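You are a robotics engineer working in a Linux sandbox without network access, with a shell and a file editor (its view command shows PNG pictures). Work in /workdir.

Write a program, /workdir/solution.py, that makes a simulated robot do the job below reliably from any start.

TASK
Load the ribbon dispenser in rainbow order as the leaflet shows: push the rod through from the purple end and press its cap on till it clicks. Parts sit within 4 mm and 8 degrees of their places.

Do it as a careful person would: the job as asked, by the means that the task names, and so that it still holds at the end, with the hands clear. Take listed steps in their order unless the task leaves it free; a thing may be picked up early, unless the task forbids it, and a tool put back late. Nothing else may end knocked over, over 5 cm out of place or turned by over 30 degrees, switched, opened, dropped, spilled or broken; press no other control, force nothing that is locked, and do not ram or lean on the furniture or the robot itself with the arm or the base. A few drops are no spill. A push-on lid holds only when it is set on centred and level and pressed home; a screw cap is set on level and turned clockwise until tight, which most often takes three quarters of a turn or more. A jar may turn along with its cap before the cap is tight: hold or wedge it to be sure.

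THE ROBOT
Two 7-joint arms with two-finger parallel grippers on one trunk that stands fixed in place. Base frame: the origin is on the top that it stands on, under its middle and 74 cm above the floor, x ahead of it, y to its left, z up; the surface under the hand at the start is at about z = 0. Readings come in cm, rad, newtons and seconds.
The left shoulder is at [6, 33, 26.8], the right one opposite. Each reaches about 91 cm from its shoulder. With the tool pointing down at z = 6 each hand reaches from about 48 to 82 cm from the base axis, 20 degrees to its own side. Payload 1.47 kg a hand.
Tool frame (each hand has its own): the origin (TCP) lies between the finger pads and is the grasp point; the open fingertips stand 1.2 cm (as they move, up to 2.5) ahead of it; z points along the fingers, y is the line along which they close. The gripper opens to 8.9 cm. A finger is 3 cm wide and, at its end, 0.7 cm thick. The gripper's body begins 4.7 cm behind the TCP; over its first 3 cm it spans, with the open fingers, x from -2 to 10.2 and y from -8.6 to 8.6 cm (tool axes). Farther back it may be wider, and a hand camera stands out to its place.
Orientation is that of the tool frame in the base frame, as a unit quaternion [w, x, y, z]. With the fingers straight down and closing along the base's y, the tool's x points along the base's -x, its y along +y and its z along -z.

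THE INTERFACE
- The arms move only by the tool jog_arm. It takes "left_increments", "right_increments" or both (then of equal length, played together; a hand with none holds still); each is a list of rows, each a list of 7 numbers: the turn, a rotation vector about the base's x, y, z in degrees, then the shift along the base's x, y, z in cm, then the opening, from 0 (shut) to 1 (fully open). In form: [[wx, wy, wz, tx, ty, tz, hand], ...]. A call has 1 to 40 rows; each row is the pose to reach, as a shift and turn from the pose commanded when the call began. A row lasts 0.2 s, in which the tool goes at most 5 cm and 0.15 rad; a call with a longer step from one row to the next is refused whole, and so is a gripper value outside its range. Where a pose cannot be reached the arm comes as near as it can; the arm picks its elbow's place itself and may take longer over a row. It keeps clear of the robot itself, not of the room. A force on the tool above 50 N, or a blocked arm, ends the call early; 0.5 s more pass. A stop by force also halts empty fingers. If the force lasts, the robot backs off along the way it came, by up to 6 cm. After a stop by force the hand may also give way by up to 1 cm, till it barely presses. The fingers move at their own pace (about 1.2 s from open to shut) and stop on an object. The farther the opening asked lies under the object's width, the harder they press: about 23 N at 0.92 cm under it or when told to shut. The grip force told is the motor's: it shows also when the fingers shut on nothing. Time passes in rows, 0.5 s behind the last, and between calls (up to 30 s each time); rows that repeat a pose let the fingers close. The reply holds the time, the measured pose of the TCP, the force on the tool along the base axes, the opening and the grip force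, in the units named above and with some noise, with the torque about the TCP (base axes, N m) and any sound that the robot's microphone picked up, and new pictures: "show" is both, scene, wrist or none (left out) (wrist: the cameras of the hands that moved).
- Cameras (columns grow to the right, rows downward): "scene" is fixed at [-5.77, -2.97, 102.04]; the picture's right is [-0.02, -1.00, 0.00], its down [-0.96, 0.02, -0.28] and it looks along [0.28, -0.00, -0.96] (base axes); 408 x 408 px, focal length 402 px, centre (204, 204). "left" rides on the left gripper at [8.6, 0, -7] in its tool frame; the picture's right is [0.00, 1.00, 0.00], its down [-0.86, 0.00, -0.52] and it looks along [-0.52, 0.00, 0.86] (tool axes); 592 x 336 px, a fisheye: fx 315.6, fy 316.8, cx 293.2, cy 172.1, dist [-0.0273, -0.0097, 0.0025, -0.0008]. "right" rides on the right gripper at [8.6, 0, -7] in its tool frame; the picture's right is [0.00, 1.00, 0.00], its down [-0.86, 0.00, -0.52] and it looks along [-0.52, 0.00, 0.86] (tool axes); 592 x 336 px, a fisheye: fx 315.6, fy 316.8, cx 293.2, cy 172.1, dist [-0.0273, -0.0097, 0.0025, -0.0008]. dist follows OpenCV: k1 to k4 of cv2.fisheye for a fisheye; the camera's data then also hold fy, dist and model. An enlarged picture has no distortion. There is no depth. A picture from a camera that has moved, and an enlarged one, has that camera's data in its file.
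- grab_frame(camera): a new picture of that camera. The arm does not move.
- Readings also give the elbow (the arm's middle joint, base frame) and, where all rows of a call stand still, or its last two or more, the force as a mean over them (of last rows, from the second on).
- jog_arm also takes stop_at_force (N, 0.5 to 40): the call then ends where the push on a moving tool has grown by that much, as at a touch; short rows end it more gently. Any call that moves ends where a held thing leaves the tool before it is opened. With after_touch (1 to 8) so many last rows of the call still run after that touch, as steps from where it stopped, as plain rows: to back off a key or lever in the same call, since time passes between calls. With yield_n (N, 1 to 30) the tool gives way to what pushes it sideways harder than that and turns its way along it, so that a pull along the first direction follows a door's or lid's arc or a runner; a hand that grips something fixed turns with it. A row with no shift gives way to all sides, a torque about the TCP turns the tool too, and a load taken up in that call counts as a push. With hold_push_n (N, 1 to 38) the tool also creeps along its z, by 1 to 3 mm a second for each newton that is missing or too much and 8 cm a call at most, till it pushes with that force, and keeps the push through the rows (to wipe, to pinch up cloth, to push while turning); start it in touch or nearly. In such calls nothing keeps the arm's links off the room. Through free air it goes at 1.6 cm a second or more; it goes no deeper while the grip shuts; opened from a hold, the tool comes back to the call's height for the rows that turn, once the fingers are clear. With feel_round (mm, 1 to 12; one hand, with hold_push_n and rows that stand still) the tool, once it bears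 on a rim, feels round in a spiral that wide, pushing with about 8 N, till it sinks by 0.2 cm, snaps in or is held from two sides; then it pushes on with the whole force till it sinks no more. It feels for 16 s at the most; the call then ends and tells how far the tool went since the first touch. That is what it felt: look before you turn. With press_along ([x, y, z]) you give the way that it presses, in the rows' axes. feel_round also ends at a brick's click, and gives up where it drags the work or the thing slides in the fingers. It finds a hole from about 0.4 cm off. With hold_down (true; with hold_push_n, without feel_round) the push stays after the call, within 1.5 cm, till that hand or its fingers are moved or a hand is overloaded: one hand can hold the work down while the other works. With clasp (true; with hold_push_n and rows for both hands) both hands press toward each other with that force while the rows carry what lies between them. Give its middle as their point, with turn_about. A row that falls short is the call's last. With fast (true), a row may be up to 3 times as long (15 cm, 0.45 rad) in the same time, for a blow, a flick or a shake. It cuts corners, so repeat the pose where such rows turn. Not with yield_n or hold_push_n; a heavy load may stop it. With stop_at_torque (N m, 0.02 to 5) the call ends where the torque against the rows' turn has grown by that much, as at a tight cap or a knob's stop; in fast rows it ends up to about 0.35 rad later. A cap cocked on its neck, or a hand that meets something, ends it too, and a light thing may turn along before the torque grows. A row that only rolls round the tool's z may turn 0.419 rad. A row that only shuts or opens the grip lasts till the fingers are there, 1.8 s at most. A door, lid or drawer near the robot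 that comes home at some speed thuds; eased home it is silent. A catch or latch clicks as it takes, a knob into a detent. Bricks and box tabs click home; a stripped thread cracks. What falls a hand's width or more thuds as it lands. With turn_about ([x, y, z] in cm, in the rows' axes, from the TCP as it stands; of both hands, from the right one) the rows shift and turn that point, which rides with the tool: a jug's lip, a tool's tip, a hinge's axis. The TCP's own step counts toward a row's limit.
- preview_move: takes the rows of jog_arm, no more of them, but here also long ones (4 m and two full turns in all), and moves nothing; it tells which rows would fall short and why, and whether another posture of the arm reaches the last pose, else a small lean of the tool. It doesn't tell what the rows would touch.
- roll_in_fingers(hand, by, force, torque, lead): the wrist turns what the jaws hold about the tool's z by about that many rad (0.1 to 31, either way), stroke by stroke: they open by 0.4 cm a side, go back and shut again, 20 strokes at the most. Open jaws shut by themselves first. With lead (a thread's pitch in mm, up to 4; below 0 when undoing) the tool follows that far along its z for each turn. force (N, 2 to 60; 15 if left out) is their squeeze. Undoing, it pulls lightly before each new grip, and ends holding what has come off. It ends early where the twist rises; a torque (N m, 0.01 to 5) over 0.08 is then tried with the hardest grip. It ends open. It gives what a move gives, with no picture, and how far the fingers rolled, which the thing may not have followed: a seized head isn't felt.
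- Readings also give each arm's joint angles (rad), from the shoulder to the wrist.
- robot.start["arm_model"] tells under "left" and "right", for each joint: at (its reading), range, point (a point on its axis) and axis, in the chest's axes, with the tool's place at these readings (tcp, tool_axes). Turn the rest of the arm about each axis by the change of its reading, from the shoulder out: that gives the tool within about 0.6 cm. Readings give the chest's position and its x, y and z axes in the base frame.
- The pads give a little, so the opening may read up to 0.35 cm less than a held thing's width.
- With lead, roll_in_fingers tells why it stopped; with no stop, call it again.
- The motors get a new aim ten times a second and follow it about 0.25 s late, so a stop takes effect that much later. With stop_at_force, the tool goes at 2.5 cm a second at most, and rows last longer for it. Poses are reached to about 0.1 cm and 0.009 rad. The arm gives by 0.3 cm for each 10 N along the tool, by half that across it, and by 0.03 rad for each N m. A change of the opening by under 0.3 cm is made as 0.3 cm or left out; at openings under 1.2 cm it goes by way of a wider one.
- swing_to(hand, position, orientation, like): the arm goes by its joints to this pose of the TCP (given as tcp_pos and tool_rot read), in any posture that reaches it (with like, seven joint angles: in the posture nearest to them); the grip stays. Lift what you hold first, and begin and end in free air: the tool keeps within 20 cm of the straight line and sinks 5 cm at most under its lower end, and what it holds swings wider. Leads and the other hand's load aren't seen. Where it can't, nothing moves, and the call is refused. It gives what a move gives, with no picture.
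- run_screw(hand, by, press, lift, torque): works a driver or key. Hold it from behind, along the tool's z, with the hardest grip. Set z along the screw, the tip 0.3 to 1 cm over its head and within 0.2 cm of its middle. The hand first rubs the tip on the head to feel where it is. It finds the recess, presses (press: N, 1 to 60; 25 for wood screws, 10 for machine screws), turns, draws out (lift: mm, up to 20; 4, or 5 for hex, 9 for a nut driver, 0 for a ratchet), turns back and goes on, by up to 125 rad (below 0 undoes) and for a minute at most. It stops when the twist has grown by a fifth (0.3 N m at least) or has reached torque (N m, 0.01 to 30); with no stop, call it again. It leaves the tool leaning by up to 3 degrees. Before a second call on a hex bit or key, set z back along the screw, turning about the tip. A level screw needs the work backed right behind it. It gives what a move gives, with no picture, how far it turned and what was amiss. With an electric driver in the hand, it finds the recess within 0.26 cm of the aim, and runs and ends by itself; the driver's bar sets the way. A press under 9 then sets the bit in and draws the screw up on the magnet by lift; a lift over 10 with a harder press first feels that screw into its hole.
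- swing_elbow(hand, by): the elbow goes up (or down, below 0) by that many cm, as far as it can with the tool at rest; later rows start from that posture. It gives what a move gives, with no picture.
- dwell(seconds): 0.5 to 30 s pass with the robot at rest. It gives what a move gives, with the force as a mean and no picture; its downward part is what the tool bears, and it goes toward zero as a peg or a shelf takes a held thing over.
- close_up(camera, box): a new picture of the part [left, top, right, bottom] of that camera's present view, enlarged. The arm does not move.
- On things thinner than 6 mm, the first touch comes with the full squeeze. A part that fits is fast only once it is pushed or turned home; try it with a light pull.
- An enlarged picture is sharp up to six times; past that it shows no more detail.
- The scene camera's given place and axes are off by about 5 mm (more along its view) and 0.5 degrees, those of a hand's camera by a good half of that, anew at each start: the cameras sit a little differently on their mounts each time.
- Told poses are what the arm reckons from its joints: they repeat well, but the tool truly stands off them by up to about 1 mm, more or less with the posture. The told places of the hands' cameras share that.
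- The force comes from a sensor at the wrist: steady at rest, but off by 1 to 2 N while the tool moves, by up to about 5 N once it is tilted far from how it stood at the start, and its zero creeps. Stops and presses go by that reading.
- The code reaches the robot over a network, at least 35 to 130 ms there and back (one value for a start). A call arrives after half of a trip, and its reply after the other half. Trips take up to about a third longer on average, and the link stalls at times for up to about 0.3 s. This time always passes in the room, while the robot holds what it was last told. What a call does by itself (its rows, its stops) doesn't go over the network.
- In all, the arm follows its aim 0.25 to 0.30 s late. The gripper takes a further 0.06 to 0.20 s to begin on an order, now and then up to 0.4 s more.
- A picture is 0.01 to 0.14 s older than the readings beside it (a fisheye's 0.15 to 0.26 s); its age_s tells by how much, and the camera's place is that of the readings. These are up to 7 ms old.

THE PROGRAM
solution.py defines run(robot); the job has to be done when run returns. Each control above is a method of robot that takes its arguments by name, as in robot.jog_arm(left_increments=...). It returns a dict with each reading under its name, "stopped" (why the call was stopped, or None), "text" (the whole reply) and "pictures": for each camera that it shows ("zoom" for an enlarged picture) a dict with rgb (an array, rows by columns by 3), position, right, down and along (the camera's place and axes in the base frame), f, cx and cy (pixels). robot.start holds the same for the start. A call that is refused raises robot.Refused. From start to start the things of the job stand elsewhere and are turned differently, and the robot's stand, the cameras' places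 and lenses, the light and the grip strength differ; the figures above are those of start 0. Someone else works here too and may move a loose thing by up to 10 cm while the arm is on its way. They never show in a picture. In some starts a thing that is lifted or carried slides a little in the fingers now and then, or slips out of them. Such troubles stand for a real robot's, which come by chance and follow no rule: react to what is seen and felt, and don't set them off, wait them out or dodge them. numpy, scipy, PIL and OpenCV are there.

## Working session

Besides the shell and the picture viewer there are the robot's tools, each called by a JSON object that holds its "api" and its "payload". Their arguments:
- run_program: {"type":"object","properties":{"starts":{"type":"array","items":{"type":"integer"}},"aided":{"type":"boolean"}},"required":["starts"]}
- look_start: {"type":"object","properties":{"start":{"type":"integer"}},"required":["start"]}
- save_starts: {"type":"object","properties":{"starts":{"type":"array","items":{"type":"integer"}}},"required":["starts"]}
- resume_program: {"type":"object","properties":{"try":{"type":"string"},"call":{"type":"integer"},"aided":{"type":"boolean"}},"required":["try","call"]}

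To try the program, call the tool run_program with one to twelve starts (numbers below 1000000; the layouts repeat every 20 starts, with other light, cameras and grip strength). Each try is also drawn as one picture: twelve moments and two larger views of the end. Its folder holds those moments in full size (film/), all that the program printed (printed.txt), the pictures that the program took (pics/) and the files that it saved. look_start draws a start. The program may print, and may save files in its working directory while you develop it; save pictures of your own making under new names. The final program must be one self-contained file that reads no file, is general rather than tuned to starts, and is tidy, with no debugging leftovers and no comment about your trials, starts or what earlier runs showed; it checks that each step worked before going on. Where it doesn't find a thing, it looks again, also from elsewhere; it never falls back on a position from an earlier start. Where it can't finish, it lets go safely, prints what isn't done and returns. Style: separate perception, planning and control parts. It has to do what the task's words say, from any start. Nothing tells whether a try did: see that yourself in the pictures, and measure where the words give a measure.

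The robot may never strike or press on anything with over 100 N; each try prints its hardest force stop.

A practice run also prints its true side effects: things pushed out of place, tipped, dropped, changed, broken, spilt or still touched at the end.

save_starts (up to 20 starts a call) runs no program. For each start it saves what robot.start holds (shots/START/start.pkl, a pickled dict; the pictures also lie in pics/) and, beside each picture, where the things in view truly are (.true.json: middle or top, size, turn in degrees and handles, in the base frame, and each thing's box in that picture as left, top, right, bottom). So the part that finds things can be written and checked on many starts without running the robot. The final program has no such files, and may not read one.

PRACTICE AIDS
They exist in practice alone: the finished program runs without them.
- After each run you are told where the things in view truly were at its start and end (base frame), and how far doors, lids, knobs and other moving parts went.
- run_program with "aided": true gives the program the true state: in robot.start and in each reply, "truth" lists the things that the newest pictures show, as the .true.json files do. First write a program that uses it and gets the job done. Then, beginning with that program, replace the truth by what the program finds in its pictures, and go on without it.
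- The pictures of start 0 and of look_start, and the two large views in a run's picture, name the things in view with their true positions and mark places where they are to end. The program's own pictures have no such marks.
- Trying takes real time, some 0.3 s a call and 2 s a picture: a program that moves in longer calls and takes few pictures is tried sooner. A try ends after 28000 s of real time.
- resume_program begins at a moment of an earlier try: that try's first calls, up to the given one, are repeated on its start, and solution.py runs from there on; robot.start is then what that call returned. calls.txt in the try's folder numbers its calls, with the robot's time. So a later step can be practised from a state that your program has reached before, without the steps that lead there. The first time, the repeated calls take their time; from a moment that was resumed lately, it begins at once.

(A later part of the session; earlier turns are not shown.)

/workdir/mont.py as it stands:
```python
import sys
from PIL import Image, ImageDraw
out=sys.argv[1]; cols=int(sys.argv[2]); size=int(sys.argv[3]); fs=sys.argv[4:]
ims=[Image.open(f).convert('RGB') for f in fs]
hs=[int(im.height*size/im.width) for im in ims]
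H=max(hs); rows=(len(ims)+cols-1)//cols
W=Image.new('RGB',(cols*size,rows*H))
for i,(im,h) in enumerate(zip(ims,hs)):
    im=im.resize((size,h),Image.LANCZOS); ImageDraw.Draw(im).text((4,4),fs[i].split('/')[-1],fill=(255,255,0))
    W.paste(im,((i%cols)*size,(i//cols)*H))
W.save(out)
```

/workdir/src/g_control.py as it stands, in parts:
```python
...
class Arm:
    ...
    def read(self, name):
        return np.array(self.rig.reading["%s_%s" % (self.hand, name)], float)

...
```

{"api": "run_program", "payload": {"starts": [320,321,322,323,324,325,326,327,328,329]}}

```text
start 320: the program ran to its end; ended at 655 s after 366 calls; force stops 0; side effects: none; picture: runs/050_start320/film.png
truly, at the start (base frame, cm): dispenser cradle middle [12.1, -6.5, 2.9], turned 72.0 degrees; red ribbon spool middle [40.8, -21.3, 4.2], turned 33.0 degrees; orange ribbon spool middle [32.4, -8.1, 4.2], turned 33.0 degrees; yellow ribbon spool middle [43.7, -25.6, 4.2], turned 33.0 degrees; green ribbon spool middle [35.2, -12.5, 4.2], turned 33.0 degrees; blue ribbon spool middle [38.0, -16.9, 4.2], turned 33.0 degrees; wooden rod middle [22.8, -17.8, 2.0], turned 84.0 degrees; purple end cap middle [30.8, 6.4, 1.2], turned 89.0 degrees; leaflet middle [62.0, -5.7, 13.3], turned -92.0 degrees; spool rest middle [38.0, -16.9, 1.8], turned -57.0 degrees; letter o block middle [43.9, -54.0, 1.4], turned -94.0 degrees; letter a block middle [43.5, -48.8, 1.4], turned -87.0 degrees; letter k block middle [43.5, -59.2, 1.4], turned -90.0 degrees; thumb nut middle [29.0, -48.5, 0.6], turned 0.0 degrees; stamp mount middle [33.5, -67.0, 2.0], turned -90.0 degrees; metal frame middle [23.7, -67.0, 1.4], turned -90.0 degrees
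truly, at the end (base frame, cm): dispenser cradle middle [41.9, 7.6, 2.9], turned 90.0 degrees; red ribbon spool middle [41.9, 2.4, 4.2], turned 0.0 degrees; orange ribbon spool middle [41.9, 5.0, 4.2], turned 0.0 degrees; yellow ribbon spool middle [41.9, 7.6, 4.2], turned 4.0 degrees; green ribbon spool middle [41.9, 10.2, 4.2], turned 0.0 degrees; blue ribbon spool middle [41.9, 12.7, 4.2], turned -11.0 degrees; wooden rod middle [41.9, 8.3, 4.1], turned -180.0 degrees; purple end cap middle [41.9, -1.0, 4.1], turned -180.0 degrees; letter a block middle [43.5, -48.8, 1.4], turned -87.0 degrees; letter o block middle [43.9, -54.0, 1.4], turned -94.0 degrees; thumb nut middle [29.0, -48.5, 0.6], turned 0.0 degrees; letter k block middle [43.5, -59.2, 1.4], turned -90.0 degrees; spool rest middle [38.2, -16.8, 1.8], turned -57.0 degrees; leaflet middle [60.9, -67.0, 13.3], turned -90.0 degrees; rod rest middle [22.8, -18.1, 1.1], turned -96.0 degrees; stamp mount middle [33.5, -67.0, 2.0], turned -90.0 degrees
Trouble: the blue has slid in the fingers.
Trouble: the rod is not in its place.
The dispenser is loaded.

start 321: the program ran to its end; ended at 716 s after 378 calls; force stops 0; side effects: none; picture: runs/050_start321/film.png
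truly, at the start (base frame, cm): dispenser cradle middle [34.5, -12.4, 2.9], turned -1.0 degrees; red ribbon spool middle [27.8, 12.2, 4.2], turned 1.0 degrees; orange ribbon spool middle [27.6, 27.8, 4.2], turned 1.0 degrees; yellow ribbon spool middle [27.8, 7.0, 4.2], turned 1.0 degrees; green ribbon spool middle [27.7, 22.6, 4.2], turned 1.0 degrees; blue ribbon spool middle [27.7, 17.4, 4.2], turned 1.0 degrees; wooden rod middle [13.3, 4.7, 2.0], turned 66.0 degrees; purple end cap middle [20.9, 17.4, 1.2], turned 97.0 degrees; leaflet middle [48.4, 20.4, 13.3], turned -99.0 degrees; spool rest middle [27.7, 17.4, 1.8], turned -89.0 degrees; letter a block middle [38.5, -33.8, 1.4], turned -87.0 degrees; rod rest middle [13.2, 4.4, 1.1], turned -114.0 degrees
truly, at the end (base frame, cm): dispenser cradle middle [33.5, -20.4, 2.9], turned 135.0 degrees; red ribbon spool middle [37.2, -24.1, 4.2], turned 45.0 degrees; orange ribbon spool middle [35.4, -22.3, 4.2], turned 45.0 degrees; yellow ribbon spool middle [33.5, -20.4, 4.2], turned 45.0 degrees; green ribbon spool middle [31.6, -18.6, 4.2], turned 45.0 degrees; blue ribbon spool middle [29.8, -16.8, 4.2], turned -143.0 degrees; wooden rod middle [33.0, -19.9, 4.1], turned -140.0 degrees; purple end cap middle [39.6, -26.4, 4.1], turned -178.0 degrees; leaflet middle [48.4, 20.4, 13.3], turned -99.0 degrees; leaflet middle [55.9, -52.0, 13.3], turned -90.0 degrees; letter o block middle [38.9, -39.0, 1.4], turned -94.0 degrees; letter a block middle [38.5, -33.8, 1.4], turned -87.0 degrees; letter k block middle [38.5, -44.2, 1.4], turned -90.0 degrees; stamp mount middle [28.5, -52.0, 2.0], turned -90.0 degrees; thumb nut middle [24.0, -33.5, 0.6], turned 0.0 degrees; spool rest middle [27.7, 17.4,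 1.8], turned -89.0 degrees
Trouble: the green has slid in the fingers.
The dispenser is loaded.

start 322: the program ran to its end; ended at 451 s after 279 calls; force stops 0; side effects: none; picture: runs/050_start322/film.png
truly, at the start (base frame, cm): dispenser cradle middle [34.2, 16.4, 2.9], turned -94.0 degrees; red ribbon spool middle [45.0, 10.6, 4.2], turned -4.0 degrees; orange ribbon spool middle [45.9, 26.2, 4.2], turned -4.0 degrees; yellow ribbon spool middle [44.6, 5.4, 4.2], turned -4.0 degrees; green ribbon spool middle [45.6, 21.0, 4.2], turned -4.0 degrees; blue ribbon spool middle [45.3, 15.8, 4.2], turned -4.0 degrees; wooden rod middle [16.8, 14.9, 2.0], turned 88.0 degrees; purple end cap middle [35.8, 29.8, 1.2], turned 71.0 degrees; leaflet middle [62.7, 10.6, 13.3], turned -90.0 degrees; spool rest middle [45.3, 15.8, 1.8], turned -94.0 degrees; rod rest middle [16.8, 14.5, 1.1], turned -92.0 degrees; letter a block middle [43.5, -28.8, 1.4], turned -87.0 degrees
truly, at the end (base frame, cm): dispenser cradle middle [34.1, 16.8, 2.9], turned -93.0 degrees; red ribbon spool middle [34.4, 21.9, 4.2], turned -3.0 degrees; orange ribbon spool middle [34.3, 19.4, 4.2], turned 177.0 degrees; yellow ribbon spool middle [34.1, 16.7, 4.2], turned -3.0 degrees; green ribbon spool middle [34.0, 14.2, 4.2], turned 176.0 degrees; blue ribbon spool middle [33.8, 11.7, 4.2], turned -2.0 degrees; wooden rod middle [34.1, 16.1, 4.1], turned -68.0 degrees; purple end cap middle [34.7, 25.4, 4.1], turned 176.0 degrees; leaflet middle [60.9, -47.0, 13.3], turned -90.0 degrees; letter k block middle [43.5, -39.2, 1.4], turned -90.0 degrees; letter o block middle [43.9, -34.0, 1.4], turned -94.0 degrees; letter a block middle [43.5, -28.8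, 1.4], turned -87.0 degrees; stamp mount middle [33.5, -47.0, 2.0], turned -90.0 degrees; spool rest middle [45.4, 15.8, 1.8], turned -93.0 degrees; thumb nut middle [29.0, -28.5, 0.6], turned 0.0 degrees; metal frame middle [23.7, -47.0, 1.4], turned -90.0 degrees
The dispenser is loaded.

start 323: the program ran to its end; ended at 461 s after 283 calls; force stops 0; side effects: none; picture: runs/050_start323/film.png
truly, at the start (base frame, cm): dispenser cradle middle [36.7, -25.4, 2.9], turned -141.0 degrees; red ribbon spool middle [33.6, 1.8, 4.2], turned -17.0 degrees; orange ribbon spool middle [38.1, 16.7, 4.2], turned -17.0 degrees; yellow ribbon spool middle [32.1, -3.2, 4.2], turned -17.0 degrees; green ribbon spool middle [36.6, 11.7, 4.2], turned -17.0 degrees; blue ribbon spool middle [35.1, 6.8, 4.2], turned -17.0 degrees; wooden rod middle [14.6, -0.6, 2.0], turned 93.0 degrees; purple end cap middle [24.4, 13.3, 1.2], turned 102.0 degrees; leaflet middle [60.4, 2.1, 13.3], turned -95.0 degrees; letter a block middle [43.5, -43.8, 1.4], turned -87.0 degrees; spool rest middle [35.1, 6.8, 1.8], turned -107.0 degrees; letter o block middle [43.9, -49.0, 1.4], turned -94.0 degrees; thumb nut middle [29.0, -43.5, 0.6], turned 0.0 degrees; letter k block middle [43.5, -54.2, 1.4], turned -90.0 degrees; leaflet middle [60.9, -62.0, 13.3], turned -90.0 degrees; stamp mount middle [33.5, -62.0, 2.0], turned -90.0 degrees
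truly, at the end (base frame, cm): dispenser cradle middle [37.9, -22.2, 2.9], turned 74.0 degrees; red ribbon spool middle [36.5, -27.1, 4.2], turned -16.0 degrees; orange ribbon spool middle [37.2, -24.7, 4.2], turned -16.0 degrees; yellow ribbon spool middle [37.9, -22.2, 4.2], turned -15.0 degrees; green ribbon spool middle [38.6, -19.7, 4.2], turned -16.0 degrees; blue ribbon spool middle [39.3, -17.2, 4.2], turned -16.0 degrees; wooden rod middle [38.1, -21.5, 4.1], turned -15.0 degrees; purple end cap middle [35.6, -30.4, 4.1], turned -15.0 degrees; letter a block middle [43.5, -43.8, 1.4], turned -87.0 degrees; letter o block middle [43.9, -49.0, 1.4], turned -94.0 degrees; letter k block middle [43.5, -54.2, 1.4], turned -90.0 degrees; thumb nut middle [29.0, -43.5, 0.6], turned 0.0 degrees; leaflet middle [60.9, -62.0, 13.3], turned -90.0 degrees; stamp mount middle [33.5, -62.0, 2.0], turned -90.0 degrees; spool rest middle [35.1, 6.8, 1.8], turned -106.0 degrees; leaflet middle [60.4, 2.1, 13.3], turned -95.0 degrees
The dispenser is loaded.

start 324: the program ran to its end; ended at 565 s after 335 calls; force stops 0; side effects: none; picture: runs/050_start324/film.png
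truly, at the start (base frame, cm): dispenser cradle middle [34.3, 17.6, 2.9], turned -98.0 degrees; red ribbon spool middle [36.7, -10.7, 4.2], turned -3.0 degrees; orange ribbon spool middle [37.5, 4.9, 4.2], turned -3.0 degrees; yellow ribbon spool middle [36.5, -15.9, 4.2], turned -3.0 degrees; green ribbon spool middle [37.2, -0.3, 4.2], turned -3.0 degrees; blue ribbon spool middle [37.0, -5.5, 4.2], turned -3.0 degrees; wooden rod middle [23.8, -0.3, 2.0], turned 90.0 degrees; purple end cap middle [24.6, 21.3, 1.2], turned 91.0 degrees; spool rest middle [37.0, -5.5, 1.8], turned -93.0 degrees; leaflet middle [61.9, 8.1, 13.3], turned -90.0 degrees; rod rest middle [23.8, -0.6, 1.1], turned -90.0 degrees; letter a block middle [43.5, -38.8, 1.4], turned -87.0 degrees
truly, at the end (base frame, cm): dispenser cradle middle [41.9, 22.3, 2.9], turned -75.0 degrees; red ribbon spool middle [40.5, 27.3, 4.2], turned 15.0 degrees; orange ribbon spool middle [41.2, 24.9, 4.2], turned 166.0 degrees; yellow ribbon spool middle [41.9, 22.2, 4.2], turned 13.0 degrees; green ribbon spool middle [42.5, 19.9, 4.2], turned 14.0 degrees; blue ribbon spool middle [43.2, 17.4, 4.2], turned -176.0 degrees; wooden rod middle [42.0, 21.6, 4.1], turned 17.0 degrees; purple end cap middle [39.6, 30.6, 4.1], turned -166.0 degrees; letter a block middle [43.5, -38.8, 1.4], turned -87.0 degrees; letter o block middle [43.9, -44.0, 1.4], turned -94.0 degrees; letter k block middle [43.5, -49.2, 1.4], turned -90.0 degrees; leaflet middle [60.9, -57.0, 13.3], turned -90.0 degrees; thumb nut middle [29.0, -38.5, 0.6], turned 0.0 degrees; stamp mount middle [33.5, -57.0, 2.0], turned -90.0 degrees; leaflet middle [61.9, 8.1, 13.3], turned -90.0 degrees; metal frame middle [23.7, -57.0, 1.4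], turned -90.0 degrees
Trouble: the cap is not as expected.
The dispenser is loaded.

start 325: the program ran to its end; ended at 483 s after 300 calls; force stops 0; side effects: none; picture: runs/050_start325/film.png
truly, at the start (base frame, cm): dispenser cradle middle [34.5, 8.9, 2.9], turned 83.0 degrees; red ribbon spool middle [46.7, 1.4, 4.2], turned 3.0 degrees; orange ribbon spool middle [45.9, 17.0, 4.2], turned 3.0 degrees; yellow ribbon spool middle [47.0, -3.8, 4.2], turned 3.0 degrees; green ribbon spool middle [46.2, 11.8, 4.2], turned 3.0 degrees; blue ribbon spool middle [46.5, 6.6, 4.2], turned 3.0 degrees; wooden rod middle [16.6, 6.8, 2.0], turned 50.0 degrees; purple end cap middle [26.8, 6.8, 1.2], turned 85.0 degrees; leaflet middle [62.9, 2.1, 13.3], turned -91.0 degrees; spool rest middle [46.5, 6.6, 1.8], turned -87.0 degrees; rod rest middle [16.4, 6.5, 1.1], turned -130.0 degrees
truly, at the end (base frame, cm): dispenser cradle middle [34.0, -8.6, 2.9], turned 90.0 degrees; red ribbon spool middle [34.0, -13.8, 4.2], turned -1.0 degrees; orange ribbon spool middle [34.0, -11.2, 4.2], turned -1.0 degrees; yellow ribbon spool middle [34.0, -8.6, 4.2], turned -1.0 degrees; green ribbon spool middle [34.0, -6.0, 4.2], turned 0.0 degrees; blue ribbon spool middle [34.0, -3.4, 4.2], turned 0.0 degrees; wooden rod middle [34.0, -7.8, 4.1], turned 1.0 degrees; purple end cap middle [33.9, -17.1, 4.1], turned 0.0 degrees; letter a block middle [43.5, -38.8, 1.4], turned -87.0 degrees; letter o block middle [43.9, -44.0, 1.4], turned -94.0 degrees; letter k block middle [43.5, -49.2, 1.4], turned -90.0 degrees; leaflet middle [60.9, -57.0, 13.3], turned -90.0 degrees; thumb nut middle [29.0, -38.5, 0.6], turned 0.0 degrees; stamp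 mount middle [33.5, -57.0, 2.0], turned -90.0 degrees; metal frame middle [23.7, -57.0, 1.4], turned -90.0 degrees; spool rest middle [46.5, 6.6, 1.8], turned -87.0 degrees
The dispenser is loaded.

start 326: the program ran to its end; ended at 539 s after 323 calls; force stops 0; side effects: none; picture: runs/050_start326/film.png
truly, at the start (base frame, cm): dispenser cradle middle [29.6, 2.1, 2.9], turned 88.0 degrees; red ribbon spool middle [39.2, 4.2, 4.2], turned -4.0 degrees; orange ribbon spool middle [40.2, 19.7, 4.2], turned -4.0 degrees; yellow ribbon spool middle [38.8, -1.0, 4.2], turned -4.0 degrees; green ribbon spool middle [39.9, 14.5, 4.2], turned -4.0 degrees; blue ribbon spool middle [39.5, 9.3, 4.2], turned -4.0 degrees; wooden rod middle [17.0, 4.7, 2.0], turned 57.0 degrees; purple end cap middle [19.0, 20.1, 1.2], turned 102.0 degrees; leaflet middle [57.3, 7.9, 13.3], turned -93.0 degrees; spool rest middle [39.5, 9.3, 1.8], turned -94.0 degrees; rod rest middle [16.8, 4.4, 1.1], turned -123.0 degrees; letter a block middle [38.5, -38.8, 1.4], turned -87.0 degrees
truly, at the end (base frame, cm): dispenser cradle middle [28.1, -8.5, 2.9], turned 90.0 degrees; red ribbon spool middle [28.1, -13.6, 4.2], turned 0.0 degrees; orange ribbon spool middle [28.1, -11.1, 4.2], turned -1.0 degrees; yellow ribbon spool middle [28.1, -8.4, 4.2], turned -2.0 degrees; green ribbon spool middle [28.1, -5.9, 4.2], turned 180.0 degrees; blue ribbon spool middle [28.1, -3.4, 4.2], turned -178.0 degrees; wooden rod middle [28.1, -7.7, 4.1], turned 2.0 degrees; purple end cap middle [28.1, -17.0, 4.1], turned 0.0 degrees; letter a block middle [38.5, -38.8, 1.4], turned -87.0 degrees; letter o block middle [38.9, -44.0, 1.4], turned -94.0 degrees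; leaflet middle [55.9, -57.0, 13.3], turned -90.0 degrees; letter k block middle [38.5, -49.2, 1.4], turned -90.0 degrees; thumb nut middle [24.0, -38.5, 0.6], turned 0.0 degrees; leaflet middle [57.3, 7.9, 13.3], turned -93.0 degrees; stamp mount middle [28.5, -57.0, 2.0], turned -90.0 degrees; spool rest middle [39.5, 9.3, 1.8], turned -94.0 degrees
The dispenser is loaded.

start 327: the program ran to its end; ended at 455 s after 277 calls; force stops 0; side effects: none; picture: runs/050_start327/film.png
truly, at the start (base frame, cm): dispenser cradle middle [38.0, -17.8, 2.9], turned -15.0 degrees; red ribbon spool middle [40.0, 8.0, 4.2], turned -15.0 degrees; orange ribbon spool middle [44.0, 23.1, 4.2], turned -15.0 degrees; yellow ribbon spool middle [38.6, 3.0, 4.2], turned -15.0 degrees; green ribbon spool middle [42.7, 18.1, 4.2], turned -15.0 degrees; blue ribbon spool middle [41.3, 13.0, 4.2], turned -15.0 degrees; wooden rod middle [24.7, 3.1, 2.0], turned 56.0 degrees; purple end cap middle [31.2, 15.5, 1.2], turned 83.0 degrees; leaflet middle [62.4, 2.2, 13.3], turned -89.0 degrees; spool rest middle [41.3, 13.0, 1.8], turned -105.0 degrees; letter a block middle [43.5, -38.8, 1.4], turned -87.0 degrees; rod rest middle [24.5, 2.8, 1.1], turned -124.0 degrees; thumb nut middle [29.0, -38.5, 0.6], turned 0.0 degrees; letter o block middle [43.9, -44.0, 1.4], turned -94.0 degrees; letter k block middle [43.5, -49.2, 1.4], turned -90.0 degrees
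truly, at the end (base frame, cm): dispenser cradle middle [30.0, -20.3, 2.9], turned 90.0 degrees; red ribbon spool middle [30.0, -25.5, 4.2], turned 0.0 degrees; orange ribbon spool middle [30.0, -23.0, 4.2], turned 0.0 degrees; yellow ribbon spool middle [30.0, -20.4, 4.2], turned 0.0 degrees; green ribbon spool middle [30.0, -17.7, 4.2], turned -2.0 degrees; blue ribbon spool middle [30.0, -15.2, 4.2], turned 0.0 degrees; wooden rod middle [30.0, -19.6, 4.1], turned 2.0 degrees; purple end cap middle [30.0, -28.9, 4.1], turned 1.0 degrees; letter a block middle [43.5, -38.8, 1.4], turned -87.0 degrees; letter o block middle [43.9, -44.0, 1.4], turned -94.0 degrees; letter k block middle [43.5, -49.2, 1.4], turned -90.0 degrees; leaflet middle [60.9, -57.0, 13.3], turned -90.0 degrees; thumb nut middle [29.0, -38.5, 0.6], turned 0.0 degrees; spool rest middle [41.3, 13.0, 1.8], turned -105.0 degrees; stamp mount middle [33.5, -57.0, 2.0], turned -90.0 degrees; metal frame middle [23.7, -57.0, 1.4], turned -90.0 degrees
The dispenser is loaded.

start 328: the program ran to its end; ended at 435 s after 277 calls; force stops 0; side effects: none; picture: runs/050_start328/film.png
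truly, at the start (base frame, cm): dispenser cradle middle [33.3, 7.2, 2.9], turned -90.0 degrees; red ribbon spool middle [45.0, -5.9, 4.2], turned 2.0 degrees; orange ribbon spool middle [44.4, 9.7, 4.2], turned 2.0 degrees; yellow ribbon spool middle [45.2, -11.1, 4.2], turned 2.0 degrees; green ribbon spool middle [44.6, 4.5, 4.2], turned 2.0 degrees; blue ribbon spool middle [44.8, -0.7, 4.2], turned 2.0 degrees; wooden rod middle [32.6, -13.2, 2.0], turned 86.0 degrees; purple end cap middle [30.2, 24.2, 1.2], turned 101.0 degrees; leaflet middle [60.8, 3.4, 13.3], turned -89.0 degrees; rod rest middle [32.5, -13.6, 1.1], turned -94.0 degrees; spool rest middle [44.8, -0.7, 1.8], turned -88.0 degrees; letter a block middle [43.5, -38.8, 1.4], turned -87.0 degrees; thumb nut middle [29.0, -38.5, 0.6], turned 0.0 degrees
truly, at the end (base frame, cm): dispenser cradle middle [33.3, 7.5, 2.9], turned -90.0 degrees; red ribbon spool middle [33.3, 12.7, 4.2], turned 5.0 degrees; orange ribbon spool middle [33.3, 10.2, 4.2], turned -180.0 degrees; yellow ribbon spool middle [33.3, 7.6, 4.2], turned 6.0 degrees; green ribbon spool middle [33.3, 5.0, 4.2], turned 176.0 degrees; blue ribbon spool middle [33.3, 2.4, 4.2], turned -180.0 degrees; wooden rod middle [33.3, 6.8, 4.1], turned 0.0 degrees; purple end cap middle [33.2, 16.1, 4.1], turned 1.0 degrees; letter a block middle [43.5, -38.8, 1.4], turned -87.0 degrees; letter o block middle [43.9, -44.0, 1.4], turned -94.0 degrees; letter k block middle [43.5, -49.2, 1.4], turned -90.0 degrees; leaflet middle [60.9, -57.0, 13.3], turned -90.0 degrees; thumb nut middle [29.0, -38.5, 0.6], turned 0.0 degrees; stamp mount middle [33.5, -57.0, 2.0], turned -90.0 degrees; metal frame middle [23.7, -57.0, 1.4], turned -90.0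 degrees; rod rest middle [32.5, -13.6, 1.1], turned -94.0 degrees
The dispenser is loaded.

start 329: the program ran to its end; ended at 501 s after 300 calls; force stops 0; side effects: none; picture: runs/050_start329/film.png
truly, at the start (base frame, cm): dispenser cradle middle [26.2, -17.7, 2.9], turned 122.0 degrees; red ribbon spool middle [26.9, 15.2, 4.2], turned -4.0 degrees; orange ribbon spool middle [28.0, 30.8, 4.2], turned -4.0 degrees; yellow ribbon spool middle [26.5, 10.0, 4.2], turned -4.0 degrees; green ribbon spool middle [27.6, 25.6, 4.2], turned -4.0 degrees; blue ribbon spool middle [27.2, 20.4, 4.2], turned -4.0 degrees; wooden rod middle [16.4, 5.0, 2.0], turned 84.0 degrees; purple end cap middle [13.8, 24.8, 1.2], turned 73.0 degrees; leaflet middle [51.2, 11.8, 13.3], turned -85.0 degrees; spool rest middle [27.2, 20.4, 1.8], turned -94.0 degrees; letter a block middle [33.5, -33.8, 1.4], turned -87.0 degrees; rod rest middle [16.4, 4.7, 1.1], turned -96.0 degrees; letter o block middle [33.9, -39.0, 1.4], turned -94.0 degrees
truly, at the end (base frame, cm): dispenser cradle middle [29.7, -12.5, 2.9], turned 75.0 degrees; red ribbon spool middle [28.3, -17.5, 4.2], turned -15.0 degrees; orange ribbon spool middle [29.0, -15.1, 4.2], turned -15.0 degrees; yellow ribbon spool middle [29.7, -12.5, 4.2], turned -15.0 degrees; green ribbon spool middle [30.4, -10.1, 4.2], turned 165.0 degrees; blue ribbon spool middle [31.1, -7.6, 4.2], turned -15.0 degrees; wooden rod middle [29.9, -11.8, 4.1], turned -15.0 degrees; purple end cap middle [27.4, -20.8, 4.1], turned -15.0 degrees; leaflet middle [50.9, -52.0, 13.3], turned -90.0 degrees; letter o block middle [33.9, -39.0, 1.4], turned -94.0 degrees; letter a block middle [33.5, -33.8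, 1.4], turned -87.0 degrees; letter k block middle [33.5, -44.2, 1.4], turned -90.0 degrees; leaflet middle [51.2, 11.8, 13.3], turned -85.0 degrees; spool rest middle [27.2, 20.4, 1.8], turned -94.0 degrees; stamp mount middle [23.5, -52.0, 2.0], turned -90.0 degrees; thumb nut middle [19.0, -33.5, 0.6], turned 0.0 degrees
The dispenser is loaded.
```

```bash
cd /workdir && cat > q27.py <<'E'
import numpy as np,sys
T=open(sys.argv[1]).read().strip()
want=np.array([-5.2,-2.6,0,2.6,5.2,8.55-(17.15-1.3)/2,-8.55])
for l in T.split('\n'):
    v=np.array(l.split(),float); a=np.radians(v[3]); P=v[4:].reshape(-1,2)-v[1:3]
    L=P@np.array([[np.cos(a),-np.sin(a)],[np.sin(a),np.cos(a)]]); e=np.hypot(np.hypot(L[:,0]-want,L[:,1]),[0]*5+[.1,.1])
    print(int(v[0]),(e*10).round(1),'max mm %.1f'%(e.max()*10))
E
cat > v/r050.txt <<'E'
320 41.9 7.6 90 41.9 2.4 41.9 5.0 41.9 7.6 41.9 10.2 41.9 12.7 41.9 8.3 41.9 -1.0
321 33.5 -20.4 135 37.2 -24.1 35.4 -22.3 33.5 -20.4 31.6 -18.6 29.8 -16.8 33.0 -19.9 39.6 -26.4
322 34.1 16.8 -93 34.4 21.9 34.3 19.4 34.1 16.7 34.0 14.2 33.8 11.7 34.1 16.1 34.7 25.4
323 37.9 -22.2 74 36.5 -27.1 37.2 -24.7 37.9 -22.2 38.6 -19.7 39.3 -17.2 38.1 -21.5 35.6 -30.4
324 41.9 22.3 -75 40.5 27.3 41.2 24.9 41.9 22.2 42.5 19.9 43.2 17.4 42.0 21.6 39.6 30.6
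325 34.0 -8.6 90 34.0 -13.8 34.0 -11.2 34.0 -8.6 34.0 -6.0 34.0 -3.4 34.0 -7.8 33.9 -17.1
326 28.1 -8.5 90 28.1 -13.6 28.1 -11.1 28.1 -8.4 28.1 -5.9 28.1 -3.4 28.1 -7.7 28.1 -17.0
327 30.0 -20.3 90 30.0 -25.5 30.0 -23.0 30.0 -20.4 30.0 -17.7 30.0 -15.2 30.0 -19.6 30.0 -28.9
328 33.3 7.5 -90 33.3 12.7 33.3 10.2 33.3 7.6 33.3 5.0 33.3 2.4 33.3 6.8 33.2 16.1
329 29.7 -12.5 75 28.3 -17.5 29.0 -15.1 29.7 -12.5 30.4 -10.1 31.1 -7.6 29.9 -11.8 27.4 -20.8
E
python3 q27.py v/r050.txt; ls runs/050_start320 runs/050_start320/film; grep -n -iE "snap|click|thud" runs/050_start32*/calls.txt | cut -c1-220 | head -30; cat runs/050_start320/printed.txt
```

```text
320 [0.  0.  0.  0.  1.  1.2 1.1] max mm 1.2
321 [0.3 0.9 0.  0.7 0.8 1.3 1.2] max mm 1.3
322 [1.  0.6 1.  0.4 1.  1.3 1.9] max mm 1.9
323 [1.  0.2 0.  0.2 0.3 1.4 1.2] max mm 1.4
324 [0.6 0.9 1.  1.3 1.3 1.5 1.4] max mm 1.5
325 [0.  0.  0.  0.  0.  2.  1.5] max mm 2.0
326 [1.  0.  1.  0.  1.  2.  1.1] max mm 2.0
327 [0.  1.  1.  0.  1.  1.2 1.1] max mm 1.2
328 [0.  1.  1.  1.  1.  1.2 1.5] max mm 1.5
329 [0.6 0.9 0.  1.1 1.3 1.4 1.4] max mm 1.4
runs/050_start320:
calls.txt
film
film.png
pics
printed.txt
solution.py

runs/050_start320/film:
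00_0s.png
01_25s.png
02_75s.png
03_101s.png
04_129s.png
05_161s.png
06_204s.png
07_270s.png
08_338s.png
09_421s.png
10_527s.png
11_655s.png
Trouble: the blue has slid in the fingers.
Trouble: the rod is not in its place.
The dispenser is loaded.
```

View /workdir/runs/050_start320/film.png

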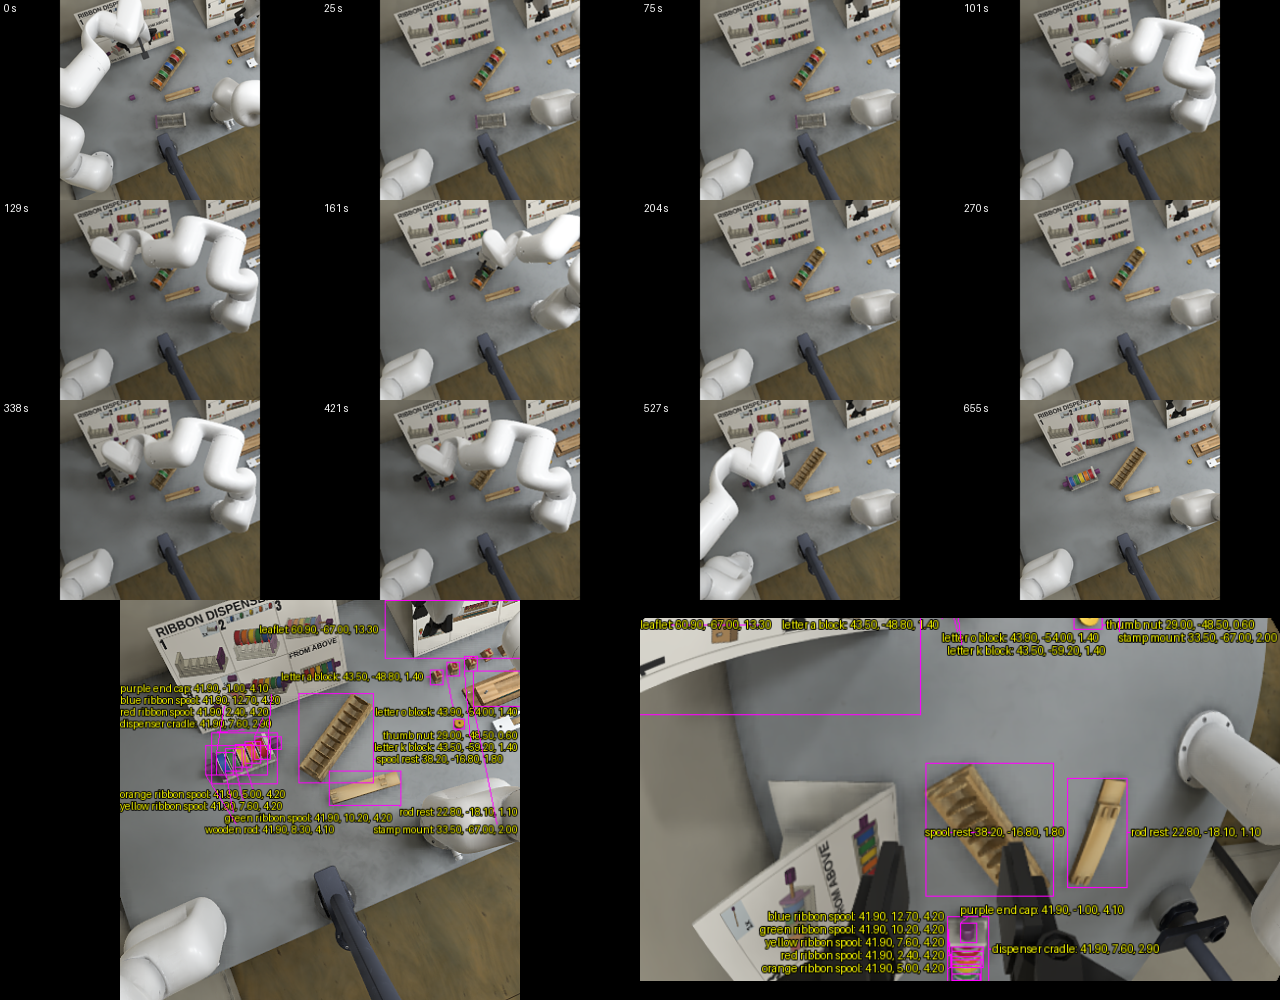

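```bash
cd /workdir && tail -75 runs/050_start320/calls.txt | cut -c1-150 | head -60; ls runs/050_start320/pics/*.png | sort -t/ -k4 -n | tail -22
```

```text
292 507.8 s close_up
293 510.6 s swing_to
294 511.7 s jog_arm
295 514.6 s swing_to
296 516.5 s jog_arm
297 518.6 s jog_arm
298 520.6 s swing_to
299 521.7 s jog_arm
300 521.8 s grab_frame
301 523.8 s swing_to
302 524.9 s jog_arm
303 525.0 s grab_frame
304 527.4 s swing_to
305 528.5 s jog_arm
306 528.6 s grab_frame
307 531.1 s swing_to
308 532.2 s jog_arm
309 534.3 s jog_arm
310 536.6 s swing_to
311 537.7 s jog_arm
312 537.8 s grab_frame
313 540.0 s swing_to
314 541.1 s jog_arm
315 541.3 s grab_frame
316 544.1 s swing_to
317 545.2 s jog_arm
318 545.3 s grab_frame
319 548.7 s swing_to
320 549.8 s jog_arm
321 581.8 s jog_arm
322 585.9 s swing_to
323 587.0 s jog_arm
324 587.1 s close_up
325 588.9 s jog_arm
326 589.0 s close_up
327 590.4 s jog_arm
328 592.7 s jog_arm
329 594.6 s jog_arm
330 596.1 s jog_arm
331 598.2 s jog_arm
332 598.3 s close_up
333 603.4 s swing_to
334 604.5 s jog_arm
335 606.7 s swing_to
336 607.8 s jog_arm
337 609.1 s jog_arm
338 609.2 s close_up
339 612.3 s jog_arm
340 613.4 s jog_arm
341 615.9 s jog_arm
342 618.0 s jog_arm
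343 618.1 s close_up
344 619.8 s jog_arm
345 623.2 s jog_arm
346 623.4 s close_up
347 624.7 s jog_arm
348 629.8 s jog_arm
349 631.1 s jog_arm
350 632.4 s jog_arm
351 633.6 s jog_arm
runs/050_start320/pics/309_zoom.png
runs/050_start320/pics/312_zoom.png
runs/050_start320/pics/313_zoom.png
runs/050_start320/pics/318_zoom.png
runs/050_start320/pics/330_zoom.png
runs/050_start320/pics/331_zoom.png
runs/050_start320/pics/339_left.png
runs/050_start320/pics/342_left.png
runs/050_start320/pics/346_left.png
runs/050_start320/pics/352_right.png
runs/050_start320/pics/355_right.png
runs/050_start320/pics/358_right.png
runs/050_start320/pics/365_zoom.png
runs/050_start320/pics/367_zoom.png
runs/050_start320/pics/373_zoom.png
runs/050_start320/pics/379_zoom.png
runs/050_start320/pics/385_zoom.png
runs/050_start320/pics/388_zoom.png
runs/050_start320/pics/401_zoom.png
runs/050_start320/pics/402_zoom.png
runs/050_start320/pics/403_zoom.png
runs/050_start320/pics/405_zoom.png
```

```bash
cd /workdir && grep -n grab_frame runs/050_start324/calls.txt | cut -c1-80; ls runs/050_start324/pics/*.png | sort -t/ -k4 -n | tail -32 | tr '\n' ' '
```

```text
8:8 17.9 s grab_frame
10:10 18.3 s grab_frame
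13:13 21.1 s grab_frame
16:16 24.3 s grab_frame
22:22 33.4 s grab_frame
24:24 33.9 s grab_frame
27:27 36.9 s grab_frame
30:30 41.3 s grab_frame
248:248 408.8 s grab_frame
251:251 411.7 s grab_frame
254:254 414.9 s grab_frame
260:260 423.3 s grab_frame
263:263 426.3 s grab_frame
266:266 429.9 s grab_frame
runs/050_start324/pics/236_zoom.png runs/050_start324/pics/240_zoom.png runs/050_start324/pics/245_zoom.png runs/050_start324/pics/246_zoom.png runs/050_start324/pics/250_zoom.png runs/050_start324/pics/251_zoom.png runs/050_start324/pics/256_zoom.png runs/050_start324/pics/267_zoom.png runs/050_start324/pics/268_zoom.png runs/050_start324/pics/275_zoom.png runs/050_start324/pics/277_zoom.png runs/050_start324/pics/285_left.png runs/050_start324/pics/288_left.png runs/050_start324/pics/291_left.png runs/050_start324/pics/297_right.png runs/050_start324/pics/300_right.png runs/050_start324/pics/304_right.png runs/050_start324/pics/311_zoom.png runs/050_start324/pics/313_zoom.png runs/050_start324/pics/319_zoom.png runs/050_start324/pics/322_zoom.png runs/050_start324/pics/328_zoom.png runs/050_start324/pics/332_zoom.png runs/050_start324/pics/334_zoom.png runs/050_start324/pics/340_zoom.png runs/050_start324/pics/347_zoom.png runs/050_start324/pics/352_zoom.png runs/050_start324/pics/355_zoom.png runs/050_start324/pics/370_zoom.png runs/050_start324/pics/371_zoom.png runs/050_start324/pics/372_zoom.png runs/050_start324/pics/373_zoom.png 
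```

```bash
cd /workdir && a=runs/050_start320/pics; b=runs/050_start324/pics; python3 mont.py v/m.png 4 380 $a/318_zoom.png $a/330_zoom.png $a/331_zoom.png $a/365_zoom.png $a/367_zoom.png $a/403_zoom.png $a/405_zoom.png $b/277_zoom.png
```

```text
(no output)
```

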